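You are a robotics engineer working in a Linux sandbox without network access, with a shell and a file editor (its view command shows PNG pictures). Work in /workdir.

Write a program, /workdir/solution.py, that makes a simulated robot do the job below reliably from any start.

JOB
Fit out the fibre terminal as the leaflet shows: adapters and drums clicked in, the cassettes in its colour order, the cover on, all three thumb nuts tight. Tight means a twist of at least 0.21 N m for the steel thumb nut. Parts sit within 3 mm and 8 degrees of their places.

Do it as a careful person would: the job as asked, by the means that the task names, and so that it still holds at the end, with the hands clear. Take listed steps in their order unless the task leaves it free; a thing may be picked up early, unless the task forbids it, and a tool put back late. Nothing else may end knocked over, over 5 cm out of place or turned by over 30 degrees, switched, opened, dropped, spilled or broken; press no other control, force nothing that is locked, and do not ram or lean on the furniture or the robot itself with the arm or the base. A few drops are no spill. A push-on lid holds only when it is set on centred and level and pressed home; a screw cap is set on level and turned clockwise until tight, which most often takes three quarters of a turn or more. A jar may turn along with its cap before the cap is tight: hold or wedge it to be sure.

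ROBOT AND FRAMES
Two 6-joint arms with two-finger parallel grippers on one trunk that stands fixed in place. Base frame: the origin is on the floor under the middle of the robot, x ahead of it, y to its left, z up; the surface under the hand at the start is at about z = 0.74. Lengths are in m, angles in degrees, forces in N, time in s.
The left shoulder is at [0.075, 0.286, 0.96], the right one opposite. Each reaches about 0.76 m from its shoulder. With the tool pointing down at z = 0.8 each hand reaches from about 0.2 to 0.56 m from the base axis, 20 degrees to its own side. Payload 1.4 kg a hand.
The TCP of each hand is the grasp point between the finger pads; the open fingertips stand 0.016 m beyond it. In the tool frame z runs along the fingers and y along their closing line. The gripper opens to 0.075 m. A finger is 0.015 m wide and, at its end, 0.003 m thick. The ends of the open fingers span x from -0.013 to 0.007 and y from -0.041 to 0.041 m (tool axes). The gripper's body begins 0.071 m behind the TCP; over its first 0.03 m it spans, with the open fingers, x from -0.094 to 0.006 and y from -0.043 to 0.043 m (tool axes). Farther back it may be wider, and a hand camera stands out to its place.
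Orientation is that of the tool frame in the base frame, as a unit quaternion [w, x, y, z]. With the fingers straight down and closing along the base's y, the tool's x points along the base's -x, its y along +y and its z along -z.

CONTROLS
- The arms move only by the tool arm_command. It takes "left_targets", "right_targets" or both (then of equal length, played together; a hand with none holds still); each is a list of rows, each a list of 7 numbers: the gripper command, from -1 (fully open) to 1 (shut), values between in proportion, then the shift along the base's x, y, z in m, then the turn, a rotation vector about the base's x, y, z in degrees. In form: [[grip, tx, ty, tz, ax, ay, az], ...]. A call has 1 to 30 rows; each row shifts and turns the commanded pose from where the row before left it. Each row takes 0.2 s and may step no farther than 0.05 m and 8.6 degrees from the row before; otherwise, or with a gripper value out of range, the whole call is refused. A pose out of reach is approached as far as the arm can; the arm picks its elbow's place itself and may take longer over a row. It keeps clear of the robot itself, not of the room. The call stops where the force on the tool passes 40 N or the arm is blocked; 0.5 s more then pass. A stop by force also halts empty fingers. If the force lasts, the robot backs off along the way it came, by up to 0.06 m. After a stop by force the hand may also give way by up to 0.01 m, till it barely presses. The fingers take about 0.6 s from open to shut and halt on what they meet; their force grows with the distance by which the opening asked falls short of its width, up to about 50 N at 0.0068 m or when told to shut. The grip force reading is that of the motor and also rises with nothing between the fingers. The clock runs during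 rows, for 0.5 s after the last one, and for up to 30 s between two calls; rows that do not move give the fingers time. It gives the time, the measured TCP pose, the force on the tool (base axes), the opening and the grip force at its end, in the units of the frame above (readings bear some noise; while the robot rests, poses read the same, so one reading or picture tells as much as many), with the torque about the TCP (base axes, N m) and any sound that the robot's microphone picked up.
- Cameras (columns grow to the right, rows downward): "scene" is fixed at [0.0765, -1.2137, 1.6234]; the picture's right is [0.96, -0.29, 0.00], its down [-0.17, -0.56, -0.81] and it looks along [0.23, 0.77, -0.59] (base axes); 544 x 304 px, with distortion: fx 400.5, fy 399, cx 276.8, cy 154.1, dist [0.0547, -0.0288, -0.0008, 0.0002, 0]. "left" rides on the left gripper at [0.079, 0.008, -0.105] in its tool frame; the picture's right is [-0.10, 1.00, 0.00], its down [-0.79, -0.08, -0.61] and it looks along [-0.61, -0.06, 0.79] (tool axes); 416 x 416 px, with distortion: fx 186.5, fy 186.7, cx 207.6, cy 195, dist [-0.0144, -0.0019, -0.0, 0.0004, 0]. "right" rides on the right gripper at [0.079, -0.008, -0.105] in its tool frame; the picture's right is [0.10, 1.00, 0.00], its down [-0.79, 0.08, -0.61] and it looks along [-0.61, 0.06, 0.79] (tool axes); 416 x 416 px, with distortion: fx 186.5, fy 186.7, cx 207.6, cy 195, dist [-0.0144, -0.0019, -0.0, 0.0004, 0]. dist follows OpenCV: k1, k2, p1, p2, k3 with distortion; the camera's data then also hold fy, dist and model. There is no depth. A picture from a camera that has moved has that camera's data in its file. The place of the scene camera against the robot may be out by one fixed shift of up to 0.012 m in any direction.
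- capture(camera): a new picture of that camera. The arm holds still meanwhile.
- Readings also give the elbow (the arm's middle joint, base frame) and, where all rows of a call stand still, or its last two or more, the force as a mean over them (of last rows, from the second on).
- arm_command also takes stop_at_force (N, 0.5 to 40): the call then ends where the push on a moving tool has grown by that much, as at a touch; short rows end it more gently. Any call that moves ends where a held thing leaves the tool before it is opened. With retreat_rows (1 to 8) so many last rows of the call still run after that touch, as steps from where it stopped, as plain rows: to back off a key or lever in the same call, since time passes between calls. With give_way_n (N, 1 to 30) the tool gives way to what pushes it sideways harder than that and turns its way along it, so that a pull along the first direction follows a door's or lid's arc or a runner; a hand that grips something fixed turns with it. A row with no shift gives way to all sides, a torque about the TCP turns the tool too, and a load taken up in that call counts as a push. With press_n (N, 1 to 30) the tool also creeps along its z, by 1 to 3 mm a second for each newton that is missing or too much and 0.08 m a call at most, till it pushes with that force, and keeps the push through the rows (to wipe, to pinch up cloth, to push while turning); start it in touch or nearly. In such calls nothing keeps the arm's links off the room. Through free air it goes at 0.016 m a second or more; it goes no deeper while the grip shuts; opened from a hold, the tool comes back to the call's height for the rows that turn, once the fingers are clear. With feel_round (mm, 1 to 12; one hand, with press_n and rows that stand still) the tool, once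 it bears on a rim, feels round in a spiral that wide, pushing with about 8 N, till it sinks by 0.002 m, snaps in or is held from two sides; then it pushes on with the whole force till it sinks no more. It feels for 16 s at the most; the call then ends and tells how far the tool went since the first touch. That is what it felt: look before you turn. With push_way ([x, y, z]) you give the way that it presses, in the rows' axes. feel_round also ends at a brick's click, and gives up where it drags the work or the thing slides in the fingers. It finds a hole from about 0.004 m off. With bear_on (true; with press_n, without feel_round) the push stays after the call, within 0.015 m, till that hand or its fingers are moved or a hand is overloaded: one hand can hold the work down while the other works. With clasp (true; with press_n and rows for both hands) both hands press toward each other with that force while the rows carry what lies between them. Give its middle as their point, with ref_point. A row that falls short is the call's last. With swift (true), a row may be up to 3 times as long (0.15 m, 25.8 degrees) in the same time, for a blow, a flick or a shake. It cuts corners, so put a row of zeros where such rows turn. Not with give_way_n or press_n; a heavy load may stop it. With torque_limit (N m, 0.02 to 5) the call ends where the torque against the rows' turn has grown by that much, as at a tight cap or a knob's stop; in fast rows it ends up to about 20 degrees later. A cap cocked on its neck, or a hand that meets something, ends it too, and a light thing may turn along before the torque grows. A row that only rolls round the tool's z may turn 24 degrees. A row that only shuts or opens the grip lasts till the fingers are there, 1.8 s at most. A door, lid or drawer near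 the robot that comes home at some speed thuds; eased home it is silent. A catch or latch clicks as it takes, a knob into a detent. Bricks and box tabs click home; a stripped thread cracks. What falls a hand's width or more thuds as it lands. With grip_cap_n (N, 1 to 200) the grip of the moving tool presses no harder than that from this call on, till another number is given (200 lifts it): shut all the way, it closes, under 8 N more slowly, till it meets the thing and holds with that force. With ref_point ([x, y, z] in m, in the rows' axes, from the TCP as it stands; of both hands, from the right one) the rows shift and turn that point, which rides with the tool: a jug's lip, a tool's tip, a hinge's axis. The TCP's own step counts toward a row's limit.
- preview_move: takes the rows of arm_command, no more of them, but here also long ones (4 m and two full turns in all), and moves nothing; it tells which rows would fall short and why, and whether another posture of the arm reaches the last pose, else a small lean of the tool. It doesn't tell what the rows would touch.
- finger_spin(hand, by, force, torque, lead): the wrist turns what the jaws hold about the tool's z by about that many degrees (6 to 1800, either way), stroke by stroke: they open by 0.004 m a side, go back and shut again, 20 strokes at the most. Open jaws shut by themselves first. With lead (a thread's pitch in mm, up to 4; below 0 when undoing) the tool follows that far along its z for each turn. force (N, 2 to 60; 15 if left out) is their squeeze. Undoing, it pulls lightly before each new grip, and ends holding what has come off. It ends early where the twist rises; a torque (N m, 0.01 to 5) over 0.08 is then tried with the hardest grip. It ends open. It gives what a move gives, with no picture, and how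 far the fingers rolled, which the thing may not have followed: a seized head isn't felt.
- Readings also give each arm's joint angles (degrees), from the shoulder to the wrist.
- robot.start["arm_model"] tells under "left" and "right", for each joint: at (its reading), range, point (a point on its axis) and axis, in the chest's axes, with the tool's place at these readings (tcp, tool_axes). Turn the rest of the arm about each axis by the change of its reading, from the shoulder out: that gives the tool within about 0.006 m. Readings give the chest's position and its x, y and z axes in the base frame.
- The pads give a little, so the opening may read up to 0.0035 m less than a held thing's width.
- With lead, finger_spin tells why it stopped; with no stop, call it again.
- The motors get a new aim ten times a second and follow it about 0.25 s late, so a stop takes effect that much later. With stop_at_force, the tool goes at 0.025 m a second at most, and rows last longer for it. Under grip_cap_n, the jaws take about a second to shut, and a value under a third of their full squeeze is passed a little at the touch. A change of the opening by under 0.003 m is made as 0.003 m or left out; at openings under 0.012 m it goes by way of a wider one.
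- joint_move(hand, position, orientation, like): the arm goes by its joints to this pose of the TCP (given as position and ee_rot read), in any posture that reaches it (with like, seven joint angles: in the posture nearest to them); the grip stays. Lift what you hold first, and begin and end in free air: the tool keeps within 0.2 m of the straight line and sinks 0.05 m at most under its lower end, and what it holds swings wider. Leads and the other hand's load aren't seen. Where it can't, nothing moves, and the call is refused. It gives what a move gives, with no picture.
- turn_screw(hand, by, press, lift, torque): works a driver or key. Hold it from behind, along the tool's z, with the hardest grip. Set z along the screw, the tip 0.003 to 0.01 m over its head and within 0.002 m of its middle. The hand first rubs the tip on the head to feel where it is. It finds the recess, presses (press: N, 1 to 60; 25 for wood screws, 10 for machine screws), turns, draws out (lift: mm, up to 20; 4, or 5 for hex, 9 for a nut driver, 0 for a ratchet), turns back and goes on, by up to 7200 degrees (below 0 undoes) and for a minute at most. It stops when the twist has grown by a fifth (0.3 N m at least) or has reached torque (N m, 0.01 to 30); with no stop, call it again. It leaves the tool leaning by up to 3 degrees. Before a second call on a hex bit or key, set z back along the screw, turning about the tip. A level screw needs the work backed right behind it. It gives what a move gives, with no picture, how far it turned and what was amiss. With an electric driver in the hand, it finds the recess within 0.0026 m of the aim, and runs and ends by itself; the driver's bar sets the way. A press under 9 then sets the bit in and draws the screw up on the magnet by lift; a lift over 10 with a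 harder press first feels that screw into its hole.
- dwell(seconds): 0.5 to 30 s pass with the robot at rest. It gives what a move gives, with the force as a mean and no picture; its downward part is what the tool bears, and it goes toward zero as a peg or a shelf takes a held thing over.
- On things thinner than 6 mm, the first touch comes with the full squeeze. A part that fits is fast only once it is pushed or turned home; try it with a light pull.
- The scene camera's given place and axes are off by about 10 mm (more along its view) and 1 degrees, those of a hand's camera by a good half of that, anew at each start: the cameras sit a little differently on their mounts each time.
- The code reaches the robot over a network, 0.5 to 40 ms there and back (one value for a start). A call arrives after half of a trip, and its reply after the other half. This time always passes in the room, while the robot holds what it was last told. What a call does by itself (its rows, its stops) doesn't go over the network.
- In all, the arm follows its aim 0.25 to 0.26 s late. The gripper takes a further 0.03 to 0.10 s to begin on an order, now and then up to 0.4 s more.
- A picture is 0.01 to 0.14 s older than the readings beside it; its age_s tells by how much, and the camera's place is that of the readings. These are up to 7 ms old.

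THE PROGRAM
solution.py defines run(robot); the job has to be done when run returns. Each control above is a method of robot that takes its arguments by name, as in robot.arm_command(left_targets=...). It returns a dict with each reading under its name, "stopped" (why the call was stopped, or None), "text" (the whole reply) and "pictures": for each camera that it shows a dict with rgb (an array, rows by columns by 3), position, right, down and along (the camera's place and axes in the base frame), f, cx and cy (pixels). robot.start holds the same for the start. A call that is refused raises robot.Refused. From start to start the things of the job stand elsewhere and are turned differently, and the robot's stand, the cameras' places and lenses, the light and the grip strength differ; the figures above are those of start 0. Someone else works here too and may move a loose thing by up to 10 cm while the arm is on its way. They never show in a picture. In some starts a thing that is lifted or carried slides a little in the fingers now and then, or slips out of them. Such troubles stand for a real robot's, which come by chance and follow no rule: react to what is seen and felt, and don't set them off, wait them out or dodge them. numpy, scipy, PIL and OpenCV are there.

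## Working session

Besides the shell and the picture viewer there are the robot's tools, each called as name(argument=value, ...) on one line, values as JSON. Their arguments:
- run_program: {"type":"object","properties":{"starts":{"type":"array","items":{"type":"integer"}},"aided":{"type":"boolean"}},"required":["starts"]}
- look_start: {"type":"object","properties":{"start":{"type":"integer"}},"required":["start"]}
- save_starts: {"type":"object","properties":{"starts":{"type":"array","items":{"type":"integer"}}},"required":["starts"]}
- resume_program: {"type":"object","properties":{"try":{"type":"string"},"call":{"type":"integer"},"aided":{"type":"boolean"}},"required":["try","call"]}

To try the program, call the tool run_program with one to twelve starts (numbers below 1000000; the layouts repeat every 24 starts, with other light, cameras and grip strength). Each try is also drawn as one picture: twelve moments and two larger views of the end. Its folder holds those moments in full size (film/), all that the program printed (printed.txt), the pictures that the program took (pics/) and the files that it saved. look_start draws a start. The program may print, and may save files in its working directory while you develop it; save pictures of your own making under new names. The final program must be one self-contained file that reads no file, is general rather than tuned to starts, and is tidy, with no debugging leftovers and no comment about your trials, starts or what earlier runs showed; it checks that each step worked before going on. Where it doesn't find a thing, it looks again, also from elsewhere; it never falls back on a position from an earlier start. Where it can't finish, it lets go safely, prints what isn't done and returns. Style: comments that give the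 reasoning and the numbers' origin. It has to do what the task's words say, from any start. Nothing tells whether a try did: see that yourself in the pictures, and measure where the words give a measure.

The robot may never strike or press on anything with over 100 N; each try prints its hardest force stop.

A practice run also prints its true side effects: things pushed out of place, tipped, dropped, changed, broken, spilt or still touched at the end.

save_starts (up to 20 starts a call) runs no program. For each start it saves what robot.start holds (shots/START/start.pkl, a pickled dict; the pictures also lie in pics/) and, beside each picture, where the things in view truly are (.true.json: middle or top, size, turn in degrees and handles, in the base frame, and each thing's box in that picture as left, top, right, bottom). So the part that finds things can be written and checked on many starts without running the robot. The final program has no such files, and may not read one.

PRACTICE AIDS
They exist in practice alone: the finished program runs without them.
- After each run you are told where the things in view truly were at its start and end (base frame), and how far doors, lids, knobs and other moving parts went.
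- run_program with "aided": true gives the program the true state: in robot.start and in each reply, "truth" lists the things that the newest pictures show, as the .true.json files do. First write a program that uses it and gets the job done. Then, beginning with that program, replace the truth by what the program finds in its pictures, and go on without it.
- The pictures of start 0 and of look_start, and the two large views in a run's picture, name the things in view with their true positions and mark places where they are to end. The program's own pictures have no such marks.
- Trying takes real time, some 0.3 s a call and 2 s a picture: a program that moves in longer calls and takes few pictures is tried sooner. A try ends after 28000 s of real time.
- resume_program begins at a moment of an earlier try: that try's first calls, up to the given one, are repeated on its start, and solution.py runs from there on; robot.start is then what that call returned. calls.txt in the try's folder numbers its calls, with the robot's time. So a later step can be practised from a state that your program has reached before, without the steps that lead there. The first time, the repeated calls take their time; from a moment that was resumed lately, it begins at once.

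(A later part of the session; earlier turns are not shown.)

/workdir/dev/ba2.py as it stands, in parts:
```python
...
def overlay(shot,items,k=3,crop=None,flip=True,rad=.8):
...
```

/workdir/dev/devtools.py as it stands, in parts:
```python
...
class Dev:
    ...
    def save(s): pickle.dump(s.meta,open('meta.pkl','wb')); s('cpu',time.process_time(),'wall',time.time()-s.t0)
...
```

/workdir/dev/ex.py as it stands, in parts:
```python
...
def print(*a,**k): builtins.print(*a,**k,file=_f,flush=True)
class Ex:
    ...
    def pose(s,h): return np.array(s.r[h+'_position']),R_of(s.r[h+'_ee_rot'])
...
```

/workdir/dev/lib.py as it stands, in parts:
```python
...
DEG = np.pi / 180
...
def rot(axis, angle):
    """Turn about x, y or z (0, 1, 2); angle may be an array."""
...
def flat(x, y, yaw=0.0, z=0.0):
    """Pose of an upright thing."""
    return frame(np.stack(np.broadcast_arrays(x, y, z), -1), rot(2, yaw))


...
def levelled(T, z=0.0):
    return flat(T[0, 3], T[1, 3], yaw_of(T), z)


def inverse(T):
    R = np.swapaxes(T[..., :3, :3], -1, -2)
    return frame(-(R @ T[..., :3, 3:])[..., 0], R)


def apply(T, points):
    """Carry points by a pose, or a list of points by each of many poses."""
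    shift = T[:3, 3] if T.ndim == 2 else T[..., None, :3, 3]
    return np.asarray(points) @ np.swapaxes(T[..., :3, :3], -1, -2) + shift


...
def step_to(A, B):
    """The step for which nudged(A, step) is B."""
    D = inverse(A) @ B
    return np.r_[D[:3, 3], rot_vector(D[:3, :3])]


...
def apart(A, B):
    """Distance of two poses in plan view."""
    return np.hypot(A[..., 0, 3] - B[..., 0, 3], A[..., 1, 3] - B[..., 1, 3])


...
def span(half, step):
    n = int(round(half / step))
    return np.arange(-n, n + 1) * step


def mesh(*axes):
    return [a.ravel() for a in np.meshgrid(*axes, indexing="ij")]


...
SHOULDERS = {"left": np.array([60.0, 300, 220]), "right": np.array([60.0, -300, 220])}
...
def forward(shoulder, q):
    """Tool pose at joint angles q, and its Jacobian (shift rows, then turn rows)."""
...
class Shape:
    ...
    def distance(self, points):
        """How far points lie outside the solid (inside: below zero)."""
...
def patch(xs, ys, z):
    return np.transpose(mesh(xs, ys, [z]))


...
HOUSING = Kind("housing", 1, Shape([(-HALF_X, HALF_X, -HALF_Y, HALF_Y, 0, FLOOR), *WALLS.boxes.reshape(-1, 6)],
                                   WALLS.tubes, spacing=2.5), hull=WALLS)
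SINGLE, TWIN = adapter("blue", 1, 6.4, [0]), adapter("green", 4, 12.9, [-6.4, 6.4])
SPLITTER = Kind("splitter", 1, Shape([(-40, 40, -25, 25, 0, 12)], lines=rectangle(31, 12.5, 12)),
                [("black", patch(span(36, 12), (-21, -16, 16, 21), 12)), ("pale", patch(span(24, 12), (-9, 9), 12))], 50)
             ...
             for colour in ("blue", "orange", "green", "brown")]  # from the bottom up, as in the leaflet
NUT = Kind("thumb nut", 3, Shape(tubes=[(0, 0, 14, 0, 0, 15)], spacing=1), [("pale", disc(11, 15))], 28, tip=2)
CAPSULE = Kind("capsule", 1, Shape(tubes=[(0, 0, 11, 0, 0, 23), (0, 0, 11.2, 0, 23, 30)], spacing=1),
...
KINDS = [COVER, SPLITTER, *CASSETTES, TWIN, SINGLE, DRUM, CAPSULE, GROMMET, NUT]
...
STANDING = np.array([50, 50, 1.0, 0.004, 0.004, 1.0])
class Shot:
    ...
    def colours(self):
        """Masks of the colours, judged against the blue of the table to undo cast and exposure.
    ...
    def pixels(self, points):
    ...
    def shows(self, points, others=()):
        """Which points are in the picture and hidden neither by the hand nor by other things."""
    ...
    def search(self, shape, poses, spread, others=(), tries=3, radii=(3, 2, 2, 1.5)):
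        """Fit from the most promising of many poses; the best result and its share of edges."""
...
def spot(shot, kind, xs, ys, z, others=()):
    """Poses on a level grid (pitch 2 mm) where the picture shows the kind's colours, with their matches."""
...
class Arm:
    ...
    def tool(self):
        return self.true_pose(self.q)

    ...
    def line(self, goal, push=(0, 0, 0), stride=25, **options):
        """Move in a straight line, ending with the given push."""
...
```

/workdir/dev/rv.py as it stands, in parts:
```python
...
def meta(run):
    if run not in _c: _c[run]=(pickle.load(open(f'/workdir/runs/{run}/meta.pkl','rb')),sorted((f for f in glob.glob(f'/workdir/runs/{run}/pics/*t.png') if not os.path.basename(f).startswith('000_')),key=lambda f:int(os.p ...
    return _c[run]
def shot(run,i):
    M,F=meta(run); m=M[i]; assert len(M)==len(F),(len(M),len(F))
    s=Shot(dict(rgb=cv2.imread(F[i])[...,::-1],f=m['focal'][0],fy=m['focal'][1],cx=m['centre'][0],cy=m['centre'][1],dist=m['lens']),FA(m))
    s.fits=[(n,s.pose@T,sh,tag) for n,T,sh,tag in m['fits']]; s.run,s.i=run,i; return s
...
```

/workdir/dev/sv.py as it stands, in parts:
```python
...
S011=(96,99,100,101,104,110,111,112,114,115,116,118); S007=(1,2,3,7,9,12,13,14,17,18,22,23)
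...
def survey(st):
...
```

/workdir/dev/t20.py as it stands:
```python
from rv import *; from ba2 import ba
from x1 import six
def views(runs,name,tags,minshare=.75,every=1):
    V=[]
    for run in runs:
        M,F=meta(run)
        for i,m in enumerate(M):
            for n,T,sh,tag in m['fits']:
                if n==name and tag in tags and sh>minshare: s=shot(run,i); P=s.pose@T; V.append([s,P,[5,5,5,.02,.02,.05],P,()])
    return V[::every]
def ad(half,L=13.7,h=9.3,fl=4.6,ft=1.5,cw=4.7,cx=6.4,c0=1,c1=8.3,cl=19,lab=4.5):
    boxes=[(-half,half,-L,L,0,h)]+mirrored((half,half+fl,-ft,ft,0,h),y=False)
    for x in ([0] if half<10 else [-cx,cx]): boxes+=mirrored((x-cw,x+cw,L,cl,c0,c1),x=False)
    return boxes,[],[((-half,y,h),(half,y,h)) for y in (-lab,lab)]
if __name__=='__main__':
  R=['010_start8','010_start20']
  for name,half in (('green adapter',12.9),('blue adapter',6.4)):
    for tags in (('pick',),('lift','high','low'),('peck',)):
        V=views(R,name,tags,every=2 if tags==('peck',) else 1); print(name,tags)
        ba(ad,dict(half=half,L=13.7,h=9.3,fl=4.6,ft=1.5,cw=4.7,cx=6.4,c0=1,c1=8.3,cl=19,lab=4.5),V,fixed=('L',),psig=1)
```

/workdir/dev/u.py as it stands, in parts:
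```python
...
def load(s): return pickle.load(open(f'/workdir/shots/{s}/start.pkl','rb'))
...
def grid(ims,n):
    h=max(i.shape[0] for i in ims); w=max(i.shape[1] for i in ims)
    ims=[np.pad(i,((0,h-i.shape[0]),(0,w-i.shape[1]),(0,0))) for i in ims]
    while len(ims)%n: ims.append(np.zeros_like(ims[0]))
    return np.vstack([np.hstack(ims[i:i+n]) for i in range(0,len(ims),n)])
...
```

View /workdir/v/a.png

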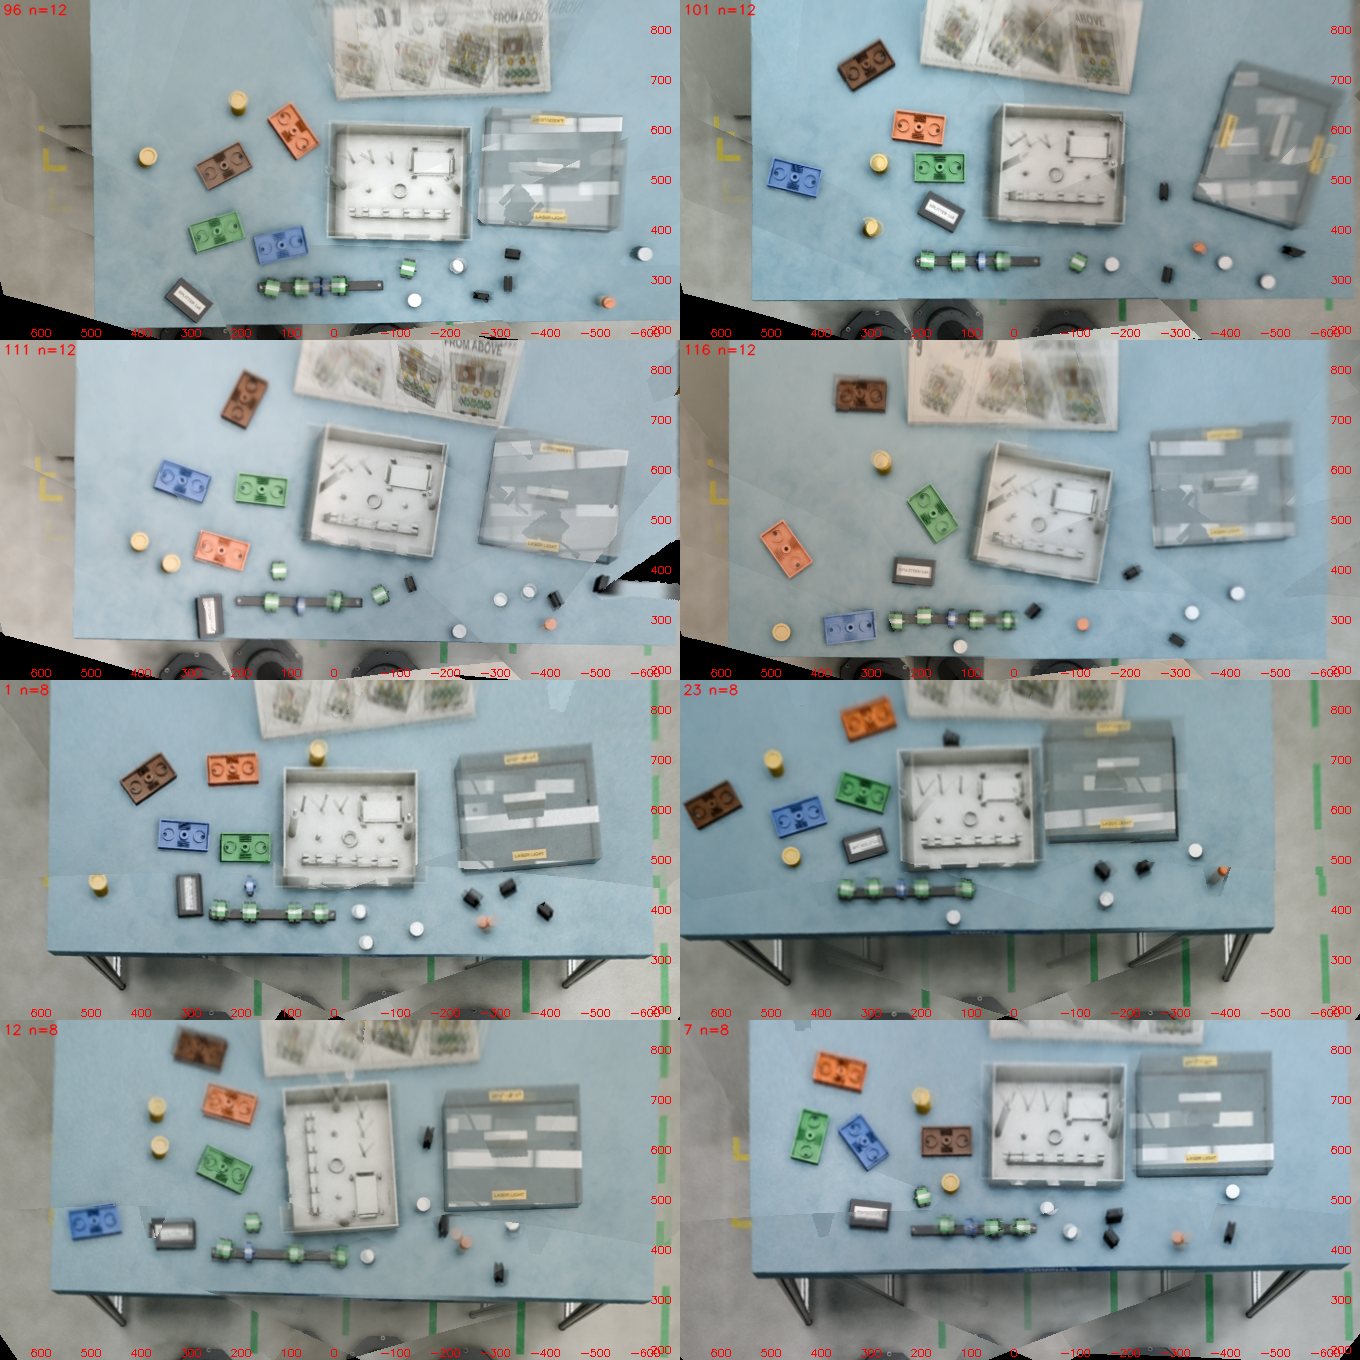

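```bash
cd /workdir/dev; export OMP_NUM_THREADS=1 OPENBLAS_NUM_THREADS=1; cat > t23.py <<'E'
# candidates from the present detector, clustered over views and refined by edges; gives labelled poses incl. nuts and drums
from sv import *; import time
out={}
for st in S011+S007:
    H,T,S=survey(st); things=[(k,P) for k,P,t in T if t<3]
    for k in (NUT,DRUM):
        C=[]
        for s in S:
            h=s.pose[2,3]*1.2; xs=np.arange(max(220,s.pose[0,3]-h),min(760,s.pose[0,3]+h),2); ys=np.arange(max(-650,s.pose[1,3]-h),min(650,s.pose[1,3]+h),2)
            for m,P in spot(s,k,xs,ys,0,[(HOUSING.shape,H)]):
                if HOUSING.shape.distance(apply(inverse(H),P[:3,3]+[0,0,1]))<5 or any(kk is not k and kk.hull.distance(apply(inverse(Q),P[:3,3]+[0,0,1]))<5 for kk,Q in things): continue
                Q,sh=s.fit(k.shape,P,STANDING); C.append((m*sh,Q))
        cl=sorted([(sum(m for m,Q in C if apart(P,Q)<6),m0,P) for m0,P in C],key=lambda c:-c[0]-.01*c[1]); got=[]
        for v,_,P in cl:
            if all(apart(P,Q)>20 for _,Q in got): got.append((v,P))
        print(st,k.name[:5],[(round(v,1),int(P[0,3]),int(P[1,3])) for v,P in got[:k.count+1]],end='  ')
        things=[t for t in things if t[0] is not k]+[(k,levelled(P)) for v,P in got[:k.count]]
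    print(); out[st]=[(k.name,P) for k,P in things]
pickle.dump(out,open('lab.pkl','wb'))
E
python t23.py | sed 's/np.float64//g'
```

```text
96 thumb [((1.5), 329, -234), ((0.9), 662, -9), ((0.8), 260, -148), ((0.8), 355, -594)]  96 drum [((3.5), 642, 203), ((2.5), 537, 388), ((0.4), 621, 183)]  
99 thumb [((2.0), 311, -15), ((1.3), 327, -120), ((1.2), 318, -68), ((0.6), 249, 228)]  99 drum [((2.2), 271, 142), ((1.8), 467, 395), ((0.2), 538, 597)]  
100 thumb [((2.0), 362, -9), ((1.4), 366, -87), ((1.2), 513, -184), ((0.5), 676, 238)]  100 drum [((2.6), 557, 382), ((1.2), 527, 452)]  
101 thumb [((1.3), 338, -406), ((1.2), 297, -486), ((0.7), 253, 85), ((0.7), 728, 187)]  101 drum [((4.2), 525, 282), ((2.7), 398, 301), ((0.2), 453, 567)]  
104 thumb [((2.7), 515, -152), ((1.5), 656, 30), ((1.2), 454, -184), ((0.9), 719, -260)]  104 drum [((1.8), 452, 396), ((0.9), 520, 450)]  
110 thumb [((2.5), 497, -201), ((1.8), 397, -222), ((0.8), 300, -358), ((0.6), 689, 161)]  110 drum [((1.5), 394, 322), ((1.5), 433, 423), ((0.2), 469, 578)]  
111 thumb [((2.0), 358, -372), ((2.0), 339, -321), ((0.8), 749, 83), ((0.8), 714, -116)]  111 drum [((1.0), 452, 403), ((0.4), 412, 340)]  
112 thumb [((2.0), 365, -441), ((2.0), 657, 0), ((1.7), 349, -332), ((1.0), 341, 117)]  112 drum [((2.6), 347, 256), ((1.6), 368, 339), ((0.1), 598, 582)]  
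114 thumb [((1.8), 383, -327), ((1.2), 240, -340), ((0.9), 685, -338), ((0.7), 304, -224)]  114 drum [((4.1), 684, 207), ((3.6), 351, 142)]  
115 thumb [((2.2), 348, -39), ((1.8), 383, -263), ((0.8), 674, 128), ((0.7), 282, -26)]  115 drum [((2.0), 377, 430), ((1.9), 407, 360)]  
116 thumb [((2.1), 250, 123), ((2.0), 351, -428), ((1.3), 315, -343), ((0.6), 678, -178)]  116 drum [((3.5), 602, 274), ((0.9), 275, 474), ((0.2), 585, 251)]  
118 thumb [((2.0), 370, -322), ((2.0), 256, -39), ((1.6), 251, 29), ((0.7), 720, -244)]  118 drum [((4.6), 432, 226), ((1.5), 723, 102), ((0.4), 675, 128)]  
1 thumb [((1.3), 391, -41), ((1.3), 333, -50), ((1.2), 355, -146), ((0.6), 390, 243)]  1 drum [((0.9), 442, 478), ((0.9), 701, 48)]  
2 thumb [((1.3), 366, -95), ((0.7), 370, -297), ((0.6), 386, 69), ((0.5), 295, 455)]  2 drum [((1.0), 643, 207), ((0.9), 379, 382)]  
3 thumb [((1.9), 311, -71), ((1.8), 320, -123), ((1.7), 309, -17), ((0.4), 328, 179)]  3 drum [((2.6), 269, 141), ((1.8), 469, 393)]  
7 thumb [((2.5), 478, -54), ((2.2), 430, -99), ((0.5), 511, -421), ((0.5), 439, 50)]  7 drum [((3.1), 527, 139), ((2.3), 686, 194), ((0.2), 444, 552)]  
9 thumb [((1.0), 414, -180), ((1.0), 419, -52), ((0.6), 366, -260), ((0.6), 390, 93)]  9 drum [((0.5), 448, 308), ((0.2), 636, 359), ((0.2), 435, 292)]  
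12 thumb [((1.4), 382, -55), ((1.3), 487, -168), ((0.8), 445, -345), ((0.5), 295, 447)]  12 drum [((1.5), 596, 362), ((0.7), 669, 367)]  
13 thumb [((1.4), 434, 20), ((1.3), 406, -48), ((1.3), 450, -257), ((0.5), 497, -76)]  13 drum [((1.7), 599, 373), ((1.5), 484, 331)]  
14 thumb [((2.1), 499, -198), ((1.4), 393, -217), ((0.6), 300, -354), ((0.4), 343, 217)]  14 drum [((0.9), 390, 322), ((0.8), 429, 422)]  
17 thumb [((1.5), 399, -297), ((0.7), 383, -142), ((0.7), 395, -401), ((0.5), 281, -77)]  17 drum [((1.5), 762, 189), ((0.8), 494, 353), ((0.1), 443, 521)]  
18 thumb [((1.7), 304, -227), ((1.3), 381, -328), ((0.7), 237, -337), ((0.6), 353, 136)]  18 drum [((0.8), 349, 141), ((0.4), 673, 188)]  
22 thumb [((1.4), 256, -39), ((1.3), 253, 30), ((0.6), 366, -326), ((0.4), 654, -343)]  22 drum [((1.6), 435, 220), ((0.9), 718, 107), ((0.1), 420, 529)]  
23 thumb [((1.4), 416, -170), ((1.3), 377, 130), ((0.7), 512, -345), ((0.5), 432, 292)]  23 drum [((0.9), 500, 453), ((0.8), 680, 486)]  
```

```bash
cd /workdir/dev; export OMP_NUM_THREADS=1 OPENBLAS_NUM_THREADS=1; cat > t24.py <<'E'
from sv import *
L=pickle.load(open('lab.pkl','rb')); R=[]
for st in S011+S007:
    H,T,S=survey(st); things=[(KINDS[n],P) for n,P in L[st] if not(n=='thumb nut' and P[0,3]>560)]
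    for s in S:
        s.colours; light=np.log(s.image+10); tm=s.colours['table']&~s.fingers
        for k,P in things+[(HOUSING,H)]:
            d=P[:3,3]-s.pose[:3,3]
            if np.linalg.norm(d)>1.5*abs(d[2]): continue
            oth=[(HOUSING.shape,H)]+[(kk.hull,Q) for kk,Q in things if Q is not P]
            marks=k.marks or [('pale',patch([-110,-90,90,110],[-80,-30,85],3.5))]
            if k is HOUSING: oth=oth[:1]
            elif not s.shows(apply(P,marks[0][1]),oth).all(): continue
            else:
                x,y=mesh(span(6,1.5),span(6,1.5)); P,sh=s.search(k.shape,P@flat(x,y),STANDING,tries=1)
            ring=apply(P,(rot(2,np.arange(36)*10*DEG)@[1,0,0])*(k.shape.radius+25)); ring[:,2]=0; ring=ring[s.shows(ring,oth)]
            u,v=np.rint(s.pixels(ring)).astype(int).T; ok=tm[v,u]
            if ok.sum()<5: continue
            loc=np.median(light[v,u][ok],0)
            for c,pts in marks:
                p=apply(P,pts); p=p[s.shows(p,oth)]
                if len(p)<3: continue
                u,v=np.rint(s.pixels(p)).astype(int).T; R.append((st,k.name,c,light[v,u],loc,s.arm.table_colour))
pickle.dump(R,open('col.pkl','wb')); print(len(R))
E
python t24.py; cat > t25.py <<'E'
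from lib import *; from u import *
R=pickle.load(open('col.pkl','rb'))
C={('green adapter','green'):(0,255,120),('green cassette','green'):(0,150,0),('blue adapter','blue'):(0,200,255),('blue cassette','blue'):(0,0,255),('orange cassette','orange'):(255,130,0),('capsule','orange'):(255,0,0),('brown cassette','brown'):(110,50,0),('drum','yellow'):(200,200,0),('cover','yellow'):(255,0,255),('thumb nut','pale'):(150,150,150),('grommet','black'):(0,0,0),('splitter','black'):(90,0,130),('housing','pale'):(255,180,200)}
ims=[]
for ref in (4,5):
  for ax in (0,1):
    im=np.full((520,640,3),255,'u1'); f=lambda c,y:(int((c+1.6)*250),int(260-y*500) if ax==0 else int(130-y*200))
    for c in np.arange(-1.6,1,.2): cv2.line(im,(f(c,0)[0],0),(f(c,0)[0],520),(225,225,225)); cv2.putText(im,f'{c:.1f}',(f(c,0)[0],512),0,.35,(0,0,0))
    for y in (np.arange(-.5,.6,.1) if ax==0 else np.arange(-2,.7,.25)): cv2.line(im,(0,f(0,y)[1]),(640,f(0,y)[1]),(225,225,225)); cv2.putText(im,f'{y:.2f}',(0,f(0,y)[1]),0,.35,(0,0,0))
    for r in R:
        if r[1:3] in C:
            a,g,b=(np.median(r[3],0)-r[ref]); cv2.circle(im,f(b-a,g-(a+b)/2 if ax==0 else (a+g+b)/3),2,C[r[1:3]],-1)
    ims.append(im)
save('a',grid(ims,2))
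E
python t25.py
```

```text
1792
```

View /workdir/v/a.png

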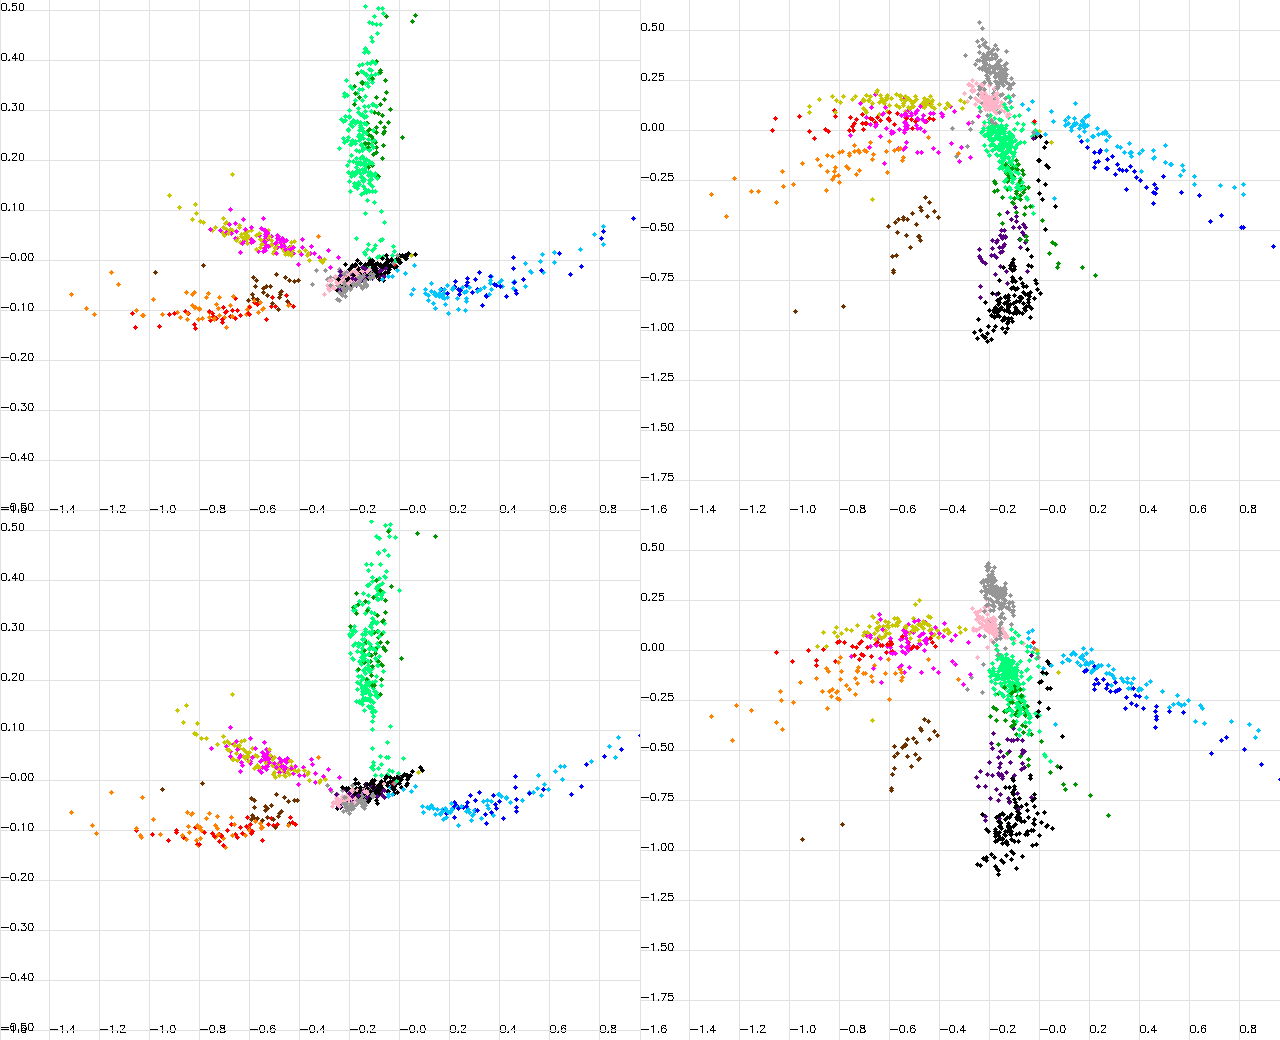

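```bash
cd /workdir/dev; export OMP_NUM_THREADS=1 OPENBLAS_NUM_THREADS=1; python rv.py 011_start104 62 63 64 68 69 011_start111 77 78 011_start114 28 29 011_start115 39 40 011_start111 62 k=1 n=4; for a in "104 p6[2-9]" "111 p(6[0-3]|7[6-9])" "114 p(2[7-9]|30)" "115 p(3[89]|40)"; do set -- $a; echo == $1; grep -E "$2\]" ../runs/011_start$1/log.txt | cut -c1-150; done
```

```text
== 104
[258s p62] seen orange cassette [ 0.9 -9.   0.1  0.   0.   0.9] 0.31
[261s p63] near [ 0.7 -0.3 -2.6  0.   0.1  0.6] 0.41
[262s p63] down [-2.7 -0.5 -4.3 -0.5  0.4 -0.2]
[263s p63] shut 55.1 [-1.7  1.3 -4.1 -0.2  0.3 -0.1]
[264s p64] grip 55.1 [-5.4  0.1  0.2 -0.  -0.8  0.2] 0.76 [ 0.8  0.8 -2.1] [ 5.6 -1.   9.   0.5  0.8  0.2]
[268s p65] high pic [-1.1 -8.8 33.9  0.3  0.6  0.1] 0.74 0.89 slip [ 0.4 -0.1  0.4  0.   0.1 -0.1] H [ 2.   7.5  0.  -1.   0.1  0. ]
[270s p66] low pic [-1.2 -8.8 34.2  0.4  0.7 -0. ] 0.74 0.9 slip [-0.1  0.   0.3  0.   0.1 -0. ] H [-1.9 -0.6 -1.5 -0.1 -0.1  0.1]
[272s p66] LAND orange cassette False [ 0.5  1.9 44.8  2.4 -1.  -0. ] 
[272s p67] land pic [-2.2 -2.5 46.2  2.4 -0.   0.1] 0.74 0.44 slip [-0.1  0.   0.2  0.1  0.1 -0.1] H [ 3.4  4.4 -0.4  0.1 -0.9 -0.2]
[281s p67] TROUBLE the left arm stopped in row 5 (left hand): the force on the tool passed its limit at 40 N (the readings are from after the stop); t
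[282s p67] ==== green adapter left 8 3.65 0.0 0.0
[286s p68] seen green adapter [-15.   -8.    0.    0.   -0.   -8.2] 0.41
[289s p69] near [-0.3  1.4 -0.2  0.  -0.   2.5] 0.33
[290s p69] down [-1.8 -2.3 -1.  -0.4  0.4  0.1]
[291s p69] shut 17.9 [-1.7  0.3 -1.  -0.1  0.1  0.2]
== 111
[234s p60] RESULT grommet [ 0.   0.1 -0.4  0.2 -0.5 -0.2] 0.93 0.83
[234s p60] ==== cover right 22 3.14 180.0 180.0
[242s p61] seen cover [ 1.5  7.1  1.3 -0.1 -0.1  1. ] 0.51
[243s p62] near [-0.5 -1.9  0.5  0.2  0.1 -0.1] 0.39
[244s p62] down [ 0.4  2.1  5.5  0.5  0.1 -0.3]
[245s p62] shut 13.7 [ 0.2  0.9  4.9  0.3  0.  -0.3]
[246s p63] grip 13.7 [-0.6 -0.2 -0.1 -0.3  1.1 -0.5] 0.48 [ 4.5 -0.4 -3.7] [ 4.3 -5.2  9.9  1.3  0.1 -0.4]
[250s p63] TROUBLE the right arm stopped in row 19 (right hand): the force on the tool passed its limit at 40 N (the readings are from after the stop)
[251s p63] skip thumb nut
[251s p63] skip thumb nut
[251s p63] ==== blue adapter left 28 2.34 0.0 0.0
[319s p76] RESULT blue adapter [ 0.  -0.1 -0.   0.3  0.6  0. ] 0.93 0.78
[319s p76] skip splitter
[319s p76] skip blue cassette
[319s p76] skip orange cassette
[319s p76] ==== green adapter right 8 3.68 180.0 180.0
[331s p77] seen green adapter [ -9.8 -13.4  -0.   -0.    0.    1.8] 0.52
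[333s p78] near [ 0.3 -1.2 -0.2 -0.  -0.  -2.7] 0.53
[333s p78] down [ 1.8 -2.3  2.2 -0.8  0.2 -0.2]
[334s p78] shut 0.0 [ 2.8 -4.4  8.8 -1.  -0.  -0.3]
[335s p79] grip 0.0 [-1.2  0.4 -0.  -0.1 -0.2 -0. ] 0.35 [ 0.2 -2.5  0.9] [4.1 0.1 1.1 0.  1.7 0.3]
[335s p79] TROUBLE width
[337s p79] cpu 32.3 wall 1134.17
== 114
[92s p27] things 18 [-4.3  5.4]
[92s p27] ==== drum left 8 3.9 345.0 45.0
[94s p28] seen drum [-8.7 -2.4 -1.  -0.  -0.   1.3] 0.79
[96s p29] near [ 1.4  0.   0.   0.  -0.   0. ] 0.08
[97s p29] down [ 0.3  0.1  0.3  0.2 -0.3  0. ]
[98s p29] shut 0.0 [-1.   0.2 -0.8  0.1  0.1  0.1]
[99s p30] grip 0.0 [-1.1 -0.1  0.   0.  -0.2  0. ] 0.13 [ 0.   0.3 -0.1] [ 3.3 -0.2  4.9 -0.2  0.6  0. ]
[99s p30] TROUBLE width
[100s p30] ==== capsule right 8 3.89 240.0 120.0
== 115
[152s p38] RESULT blue adapter [ 0.  -0.1  0.1  0.   0.7 -0. ] 0.96 0.86
[152s p38] skip splitter
[152s p38] ==== blue cassette left 22 3.22 0.0 0.0
[159s p39] seen blue cassette [ 1.6  2.7 -1.1  0.  -0.  -0.3] 0.78
[161s p40] near [ 1.8  0.4 -1.4 -0.  -0.2 -0. ] 0.71
[162s p40] TROUBLE the left arm stopped in row 1 (left hand): the force on the tool passed its limit at 40 N (the readings are from after the stop); t
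[163s p40] skip orange cassette
[163s p40] ==== green adapter left 8 3.65 0.0 0.0
```

View /workdir/v/a.png

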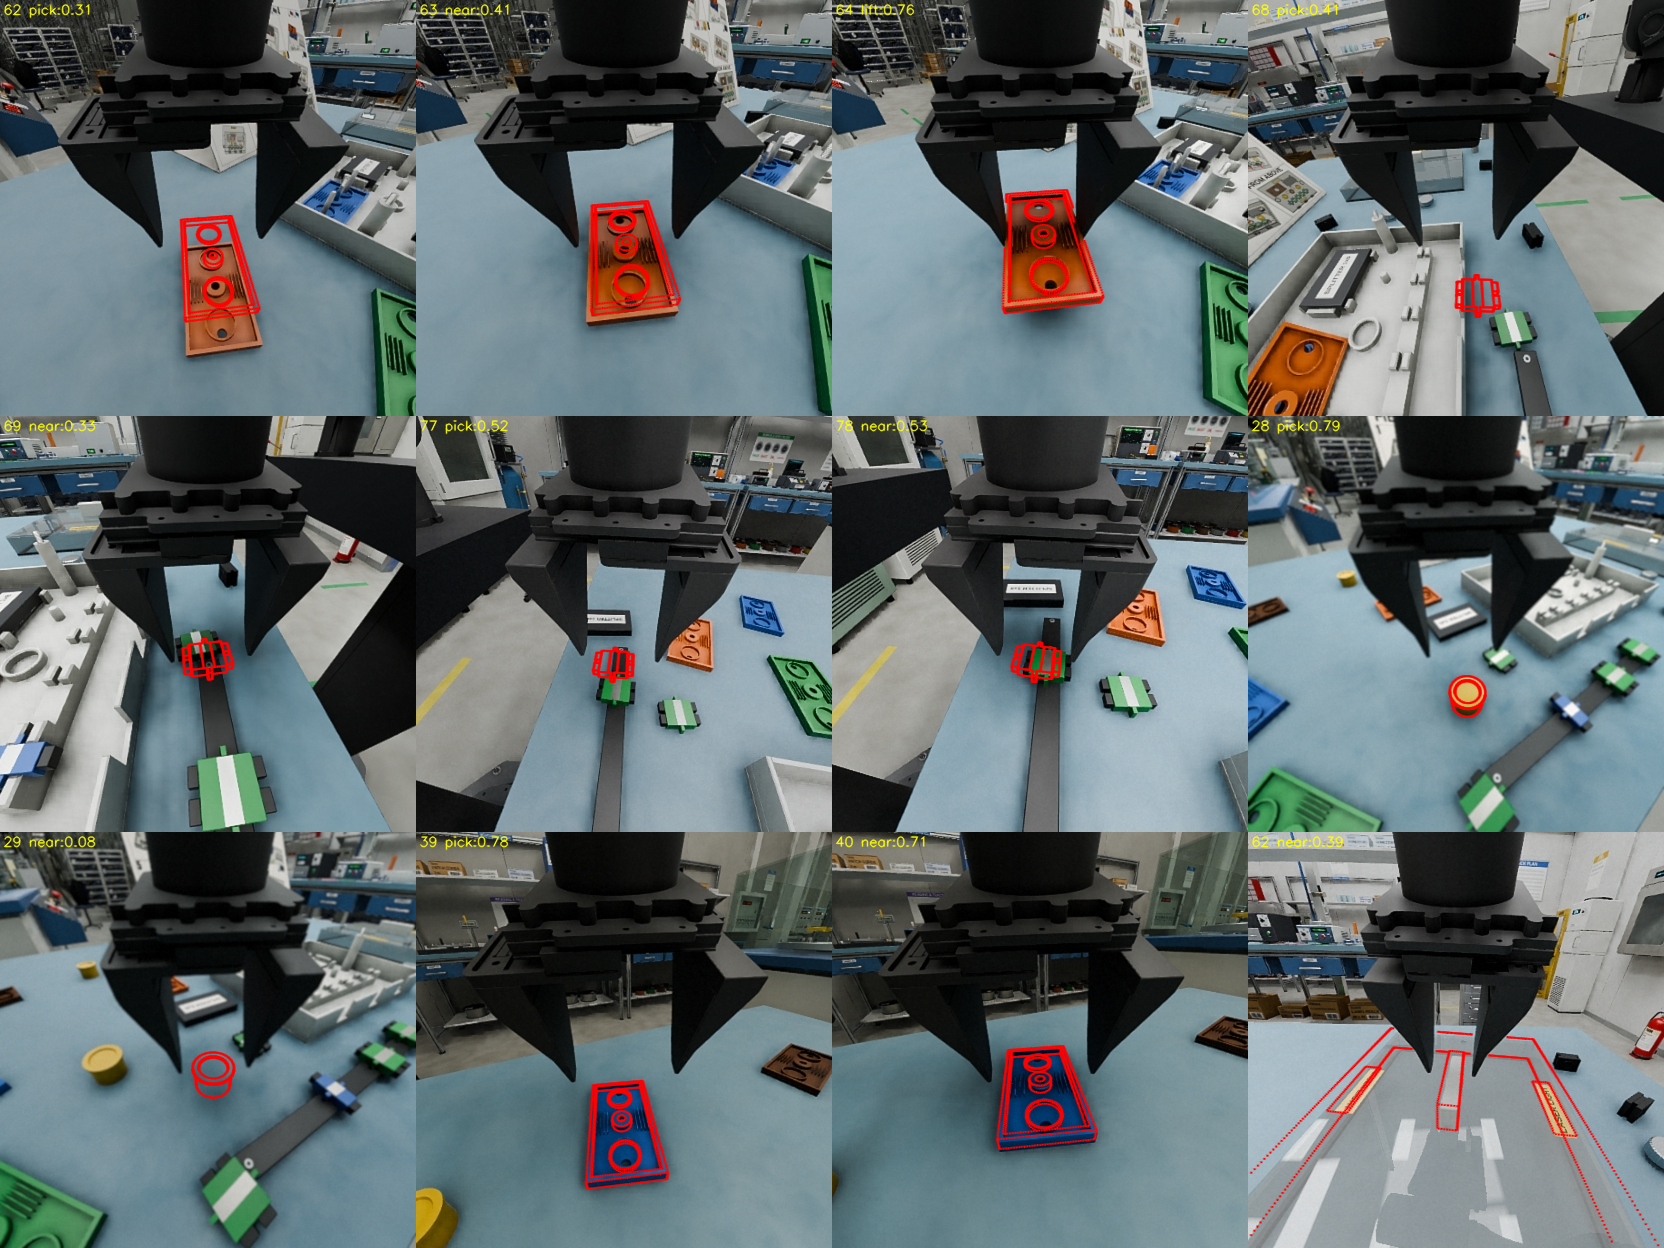

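```bash
cd /workdir/dev; export OMP_NUM_THREADS=1 OPENBLAS_NUM_THREADS=1; python - <<'E'
from rv import *; from x1 import six
for i in range(62,68):
    s=shot('011_start104',i); print(i,s.q/DEG,s.tool[:3,3])
for run in ('011_start104','011_start111','011_start99'):
    M,F=meta(run); last={m['arm']:m for m in M}; H=pickle.load(open(f'../runs/{run}/survey.pkl','rb'))[0]; print(run)
    for i in range(17):
        s=shot(run,i); m=M[i]; a=last[m['arm']]
        f=[f for f in m['fits'] if f[2]>.65]
        if f:
            P=forward(SHOULDERS[m['arm']],m['q']+a['offsets'])[0]@a['mount']@f[-1][1]; print(i,m['arm'][0],round(m['time'],1),s.q/DEG,six(step_to(H,P)),round(f[-1][2],2))
E
sed -n 1,12p ../runs/011_start104/calls.txt | cut -c1-200
```

```text
62 [-0.9 66.3 41.6 64.2  6.3 34.2] [558.6 304.6  57.8]
63 [-0.6 66.4 47.8 56.   6.3 34.2] [563.1 307.   29.6]
64 [-0.5 65.4 45.7 60.   6.  34.4] [559.3 309.1  47.1]
65 [-25.5  77.5  18.4  78.8   7.4  63.7] [538.3  97.8  61.6]
66 [-25.3  74.8  24.2  75.7   7.4  63.9] [537.6  99.9  60. ]
67 [-24.7  74.8  21.7  75.7   8.1  64.4] [547.9  98.6  70.5]
011_start104
1 l 12.8 [-28.   41.7  52.1  73.    8.8  92.3] [-0.5 -0.8 -1.2 -0.2 -0.1 -0.3] 0.91
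2 l 21.4 [-39.7  25.1  82.4  50.4 -12.1 -95. ] [ 1.  -1.1  0.1 -0.3 -0.1 -0.1] 0.91
3 l 23.9 [-27.2   0.  131.1   6.    4.7 -87.1] [-0.   0.6  0.1 -0.1 -0.1  0.2] 0.92
4 l 25.9 [ -8.4  16.2 109.3  24.7  32.5 -45.1] [-1.4 -0.5 -1.1 -0.1 -0.   0.1] 0.92
5 l 30.9 [-57.8  16.5 112.3  23.1 -30.4  39.4] [ 1.1 -1.4  1.4 -0.3  0.  -0. ] 0.89
6 l 34.1 [-35.   60.6  30.9  77.5   4.8  55.3] [ 8.6 13.3 11.9  1.9 -1.8 -0.1] 0.91
7 l 37.9 [-37.7  -3.5 137.4   3.4  -2.1  84.1] [-0.2  0.5  0.4 -0.1  0.1  0.1] 0.87
8 l 41.1 [-28.5  30.   71.1  61.8  10.1  91.3] [-1.8  0.1 -1.9 -0.4 -0.2 -0. ] 0.9
9 r 50.3 [ 32.9  46.9  41.9  77.9  -8.8 -33.5] [-0.4 -0.8 -0.5 -0.2  0.1  0.2] 0.83
10 r 54.9 [36.7 52.6 48.7 62.3  8.3 86.6] [-1.  -1.2 -0.6 -0.2  0.1  0.1] 0.86
11 r 57.5 [ 33.4  15.5 104.5  26.   -1.4  85.1] [ 0.4  0.8 -0.2  0.1  0.1 -0.2] 0.88
12 r 59.6 [ 22.3  41.9  78.2  32.9 -20.9  48.3] [-0.2 -1.  -1.3 -0.1  0.2 -0. ] 0.87
13 r 63.9 [ 54.3  29.6  83.3  41.3  23.1 -18.9] [-0.3  0.2  1.8  0.2  0.1  0.1] 0.87
14 r 66.4 [ 47.9  64.6  28.5  71.6  11.6 -51.9] [ 1.1  1.6  1.  -0.1  0.2 -0.1] 0.88
15 r 69.5 [ 21.5  17.2 107.7  22.6 -26.5 -69.8] [ 0.1  0.2 -1.   0.1  0.3 -0.1] 0.82
16 r 72.1 [ 42.3   6.1 127.4   4.    3.9 -87.2] [ 0.3  0.2  0.8 -0.1 -0.1 -0. ] 0.84
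011_start111
0 l 4.6 [-33.   47.6  40.4  75.8  -0.2  -1.7] [ 0.9 -1.1 -1.6  0.1 -0.2 -0.3] 0.74
1 l 12.4 [-50.3  27.2  94.3  27.  -26.7 -96. ] [ 0.8 -0.1  0.5  0.1 -0.   0.2] 0.77
2 l 14.3 [-32.4  18.8 109.4  11.4   1.1 -89.2] [ 1.  -0.3 -0.8 -0.  -0.1  0.1] 0.8
3 l 16.9 [-21.4  41.4  64.6  48.9  20.6 -52. ] [-0.7 -1.  -0.9 -0.   0.   0.1] 0.82
4 l 21.3 [-48.   58.8  27.4  74.  -16.7  18.7] [-0.1 -0.1  2.   0.  -0.1 -0.3] 0.79
5 l 24.4 [-22.7  26.4  95.6  25.9  25.1  64.4] [ 0.  -0.2 -0.7  0.1 -0.4 -0.1] 0.75
6 l 26.9 [-42.4  45.1  70.3  39.3  -3.3  82.4] [-0.6  1.   0.3 -0.2 -0.1 -0.2] 0.77
7 l 29.5 [-41.1  16.4 115.6   7.4  -3.9  84.7] [-1.7  1.9  0.5 -0.1 -0.1  0.2] 0.75
8 r 39.2 [31.8 45.8 43.9 77.1  9.1 34.9] [ 1.3 -1.9 -1.3 -0.1 -0.3  0. ] 0.92
9 r 42.7 [ 23.1   7.5 122.7   6.5  -3.8  83.8] [-1.6  1.   1.9 -0.   0.  -0.2] 0.92
10 r 44.9 [ 11.3  28.2  84.5  39.2 -23.4  46.2] [ 0.  -0.9 -0.9 -0.2  0.   0. ] 0.91
11 r 49.1 [ 45.7  28.8  84.8  39.6  22.  -18.4] [-1.7 -1.   1.5  0.3 -0.   0. ] 0.9
12 r 51.7 [ 24.8  52.3  29.4  77.4  -9.1 -34.2] [-20.7  32.6  35.6   5.2   3.5   0. ] 0.85
13 r 56.6 [ 33.3   4.2 129.9   0.5   2.1 -87.5] [ 10.7 -11.5 -10.3  -2.1  -0.6   0.2] 0.74
14 r 59.5 [ 28.8  42.6  67.1  51.   -8.2 -89.1] [ 0.7  0.2 -1.5 -0.2 -0.   0. ] 0.89
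15 r 62.1 [ 11.7  12.1 117.3  16.3 -28.  -99.8] [0.9 2.8 0.7 0.1 0.  0.1] 0.88
011_start99
0 l 5.0 [-32.7  47.7  40.5  75.3  -0.3  -1. ] [-0.  -1.5 -1.1 -0.2  0.  -0.1] 0.86
1 l 10.0 [-52.6  15.9 110.1  22.2 -26.3 -98.6] [ 1.5 -0.7 -0.3  0.   0.1  0.1] 0.84
2 l 12.1 [-31.7   6.8 125.3   6.    4.6 -84.2] [-0.1  0.5  0.   0.2  0.2  0.2] 0.89
3 l 15.8 [-27.5  64.8  29.   71.5  11.5 -49.3] [ 5.3 11.  11.1  1.6 -1.2  0.2] 0.87
4 l 18.4 [-19.2  26.7  87.9  39.1  24.8 -43.6] [-2.5 -2.4 -1.7 -0.2  0.2  0.3] 0.9
5 l 23.1 [-49.6  45.5  68.4  45.2 -14.3  52.2] [-0.2 -0.2 -0.6 -0.1  0.1 -0.2] 0.83
6 l 25.5 [-42.    4.4 130.6   2.8  -1.7  88.6] [0.3 0.8 0.6 0.  0.  0. ] 0.87
7 l 27.6 [-20.1  12.9 115.6  18.5  29.5 101.7] [-0.1  0.5 -0.2  0.  -0.2  0. ] 0.87
8 r 36.8 [38.1 43.  47.9 75.8  8.8 34.4] [-0.  -1.6 -0.9 -0.1 -0.   0.2] 0.9
9 r 39.9 [ 49.5  13.4 112.3  21.   29.  100.3] [-1.7 -0.8  0.8 -0.  -0.2 -0.2] 0.85
10 r 42.1 [ 27.8   4.4 126.8   5.8  -2.   87.7] [-0.2  0.1  0.2 -0.1 -0.1 -0.2] 0.9
11 r 44.5 [ 16.   26.   88.5  39.1 -20.6  49.3] [ 0.6 -0.6 -1.1 -0.1 -0.1 -0.1] 0.88
12 r 47.8 [28.5 55.9 25.3 80.2 -7.  -1.8] [-5.6  7.2  6.   0.9  0.5  0.3] 0.88
13 r 50.9 [ 47.7  43.8  71.   43.7  18.5 -45.8] [ 1.5 -1.5 -0.5 -0.3 -0.2  0.1] 0.83
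14 r 53.6 [ 40.6   1.8 133.1   2.1   6.9 -82.1] [ 1.   1.   1.4 -0.2 -0.2 -0.2] 0.85
15 r 55.7 [ 17.6   9.6 119.2  16.9 -25.1 -95.7] [ 0.4  0.6 -0.9 -0.   0.2  0. ] 0.87
1 3.0 s arm_command
2 5.4 s arm_command
3 5.4 s capture
4 12.8 s arm_command
5 12.8 s capture
6 21.4 s arm_command
7 21.4 s capture
8 23.9 s arm_command
9 23.9 s capture
10 25.9 s arm_command
11 25.9 s capture
12 30.9 s arm_command
```

```bash
cd /workdir/dev; export OMP_NUM_THREADS=1 OPENBLAS_NUM_THREADS=1
python - <<'E'
import json,glob
t=json.load(open(glob.glob('/workdir/shots/0/**/*scene*.true.json',recursive=True)[0]))
t=t['things'] if isinstance(t,dict) else t
seen=set()
for x in t:
    if x['name'] not in seen and 'cassette' not in x['name'] or 'blue' in x['name']: print({k:v for k,v in x.items() if k not in('box','centre')}); seen.add(x['name'])
for s in range(24):
    o=set()
    for f in glob.glob(f'/workdir/shots/{s}/**/*.true.json',recursive=True):
        t=json.load(open(f)); t=t['things'] if isinstance(t,dict) else t
        for x in t:
            if x['tilt']>1: o.add((x['name'],x['tilt'],x['yaw'],tuple(x['centre']),tuple(x['foot_top_z'])))
    if o: print(s,o)
E
cat > t26.py <<'E'
from t20 import *
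R=[f'011_start{s}' for s in (96,99,100,101,104,110,111,112,114,115,118)]+['010_start8','010_start20']
ims=[]
for name in ('capsule','drum','grommet','splitter','blue cassette'):
    for tags in (('near',),('lift',),('after',)):
        V=views(R,name,tags,.55); s,P=V[len(V)//2][:2]
        k=2 if 'cass' in name or 'spl' in name else 4
        ims.append(overlay(s,[(KINDS[name].shape,P)],k,280,rad=0 if tags==('lift',) else .45))
save('a',grid(ims,6))
E
python t26.py
```

```text
{'name': 'terminal housing', 'size': [0.26, 0.21, 0.074], 'yaw': -92.0, 'tilt': 0, 'foot_top_z': [0.74, 0.814]}
{'name': 'splitter cartridge', 'size': [0.08, 0.05, 0.012], 'yaw': -131.0, 'tilt': 0, 'foot_top_z': [0.74, 0.752]}
{'name': 'blue splice cassette', 'size': [0.1, 0.056, 0.009], 'yaw': -78.0, 'tilt': 0, 'foot_top_z': [0.74, 0.749]}
{'name': 'desiccant capsule', 'size': [0.022, 0.022, 0.03], 'yaw': -138.0, 'tilt': 0, 'foot_top_z': [0.74, 0.77]}
{'name': 'cable grommet', 'size': [0.029, 0.015, 0.022], 'yaw': 178.0, 'tilt': 0, 'foot_top_z': [0.74, 0.762]}
{'name': 'clear cover', 'size': [0.26, 0.21, 0.057], 'yaw': -94.0, 'tilt': 0, 'foot_top_z': [0.74, 0.797]}
{'name': 'single adapter', 'size': [0.022, 0.038, 0.009], 'yaw': -90.0, 'tilt': 0, 'foot_top_z': [0.748, 0.757]}
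{'name': 'twin adapter', 'size': [0.035, 0.038, 0.009], 'yaw': -102.0, 'tilt': 0, 'foot_top_z': [0.748, 0.757]}
3 {('twin adapter', 15, -66.0, (0.337, 0.275, 0.749), (0.738, 0.759))}
4 {('twin adapter', 17, -76.0, (0.335, 0.322, 0.749), (0.739, 0.76))}
6 {('twin adapter', 26, -87.0, (0.399, 0.263, 0.752), (0.739, 0.764))}
10 {('twin adapter', 27, -92.0, (0.395, 0.057, 0.752), (0.739, 0.764))}
11 {('twin adapter', 26, -82.0, (0.388, 0.213, 0.752), (0.739, 0.765))}
12 {('twin adapter', 21, -88.0, (0.395, 0.003, 0.75), (0.74, 0.761))}
18 {('twin adapter', 18, -83.0, (0.286, 0.17, 0.75), (0.739, 0.76))}
22 {('twin adapter', 25, -84.0, (0.294, 0.164, 0.751), (0.739, 0.764))}
23 {('twin adapter', 22, -92.0, (0.447, 0.104, 0.751), (0.74, 0.762))}
```

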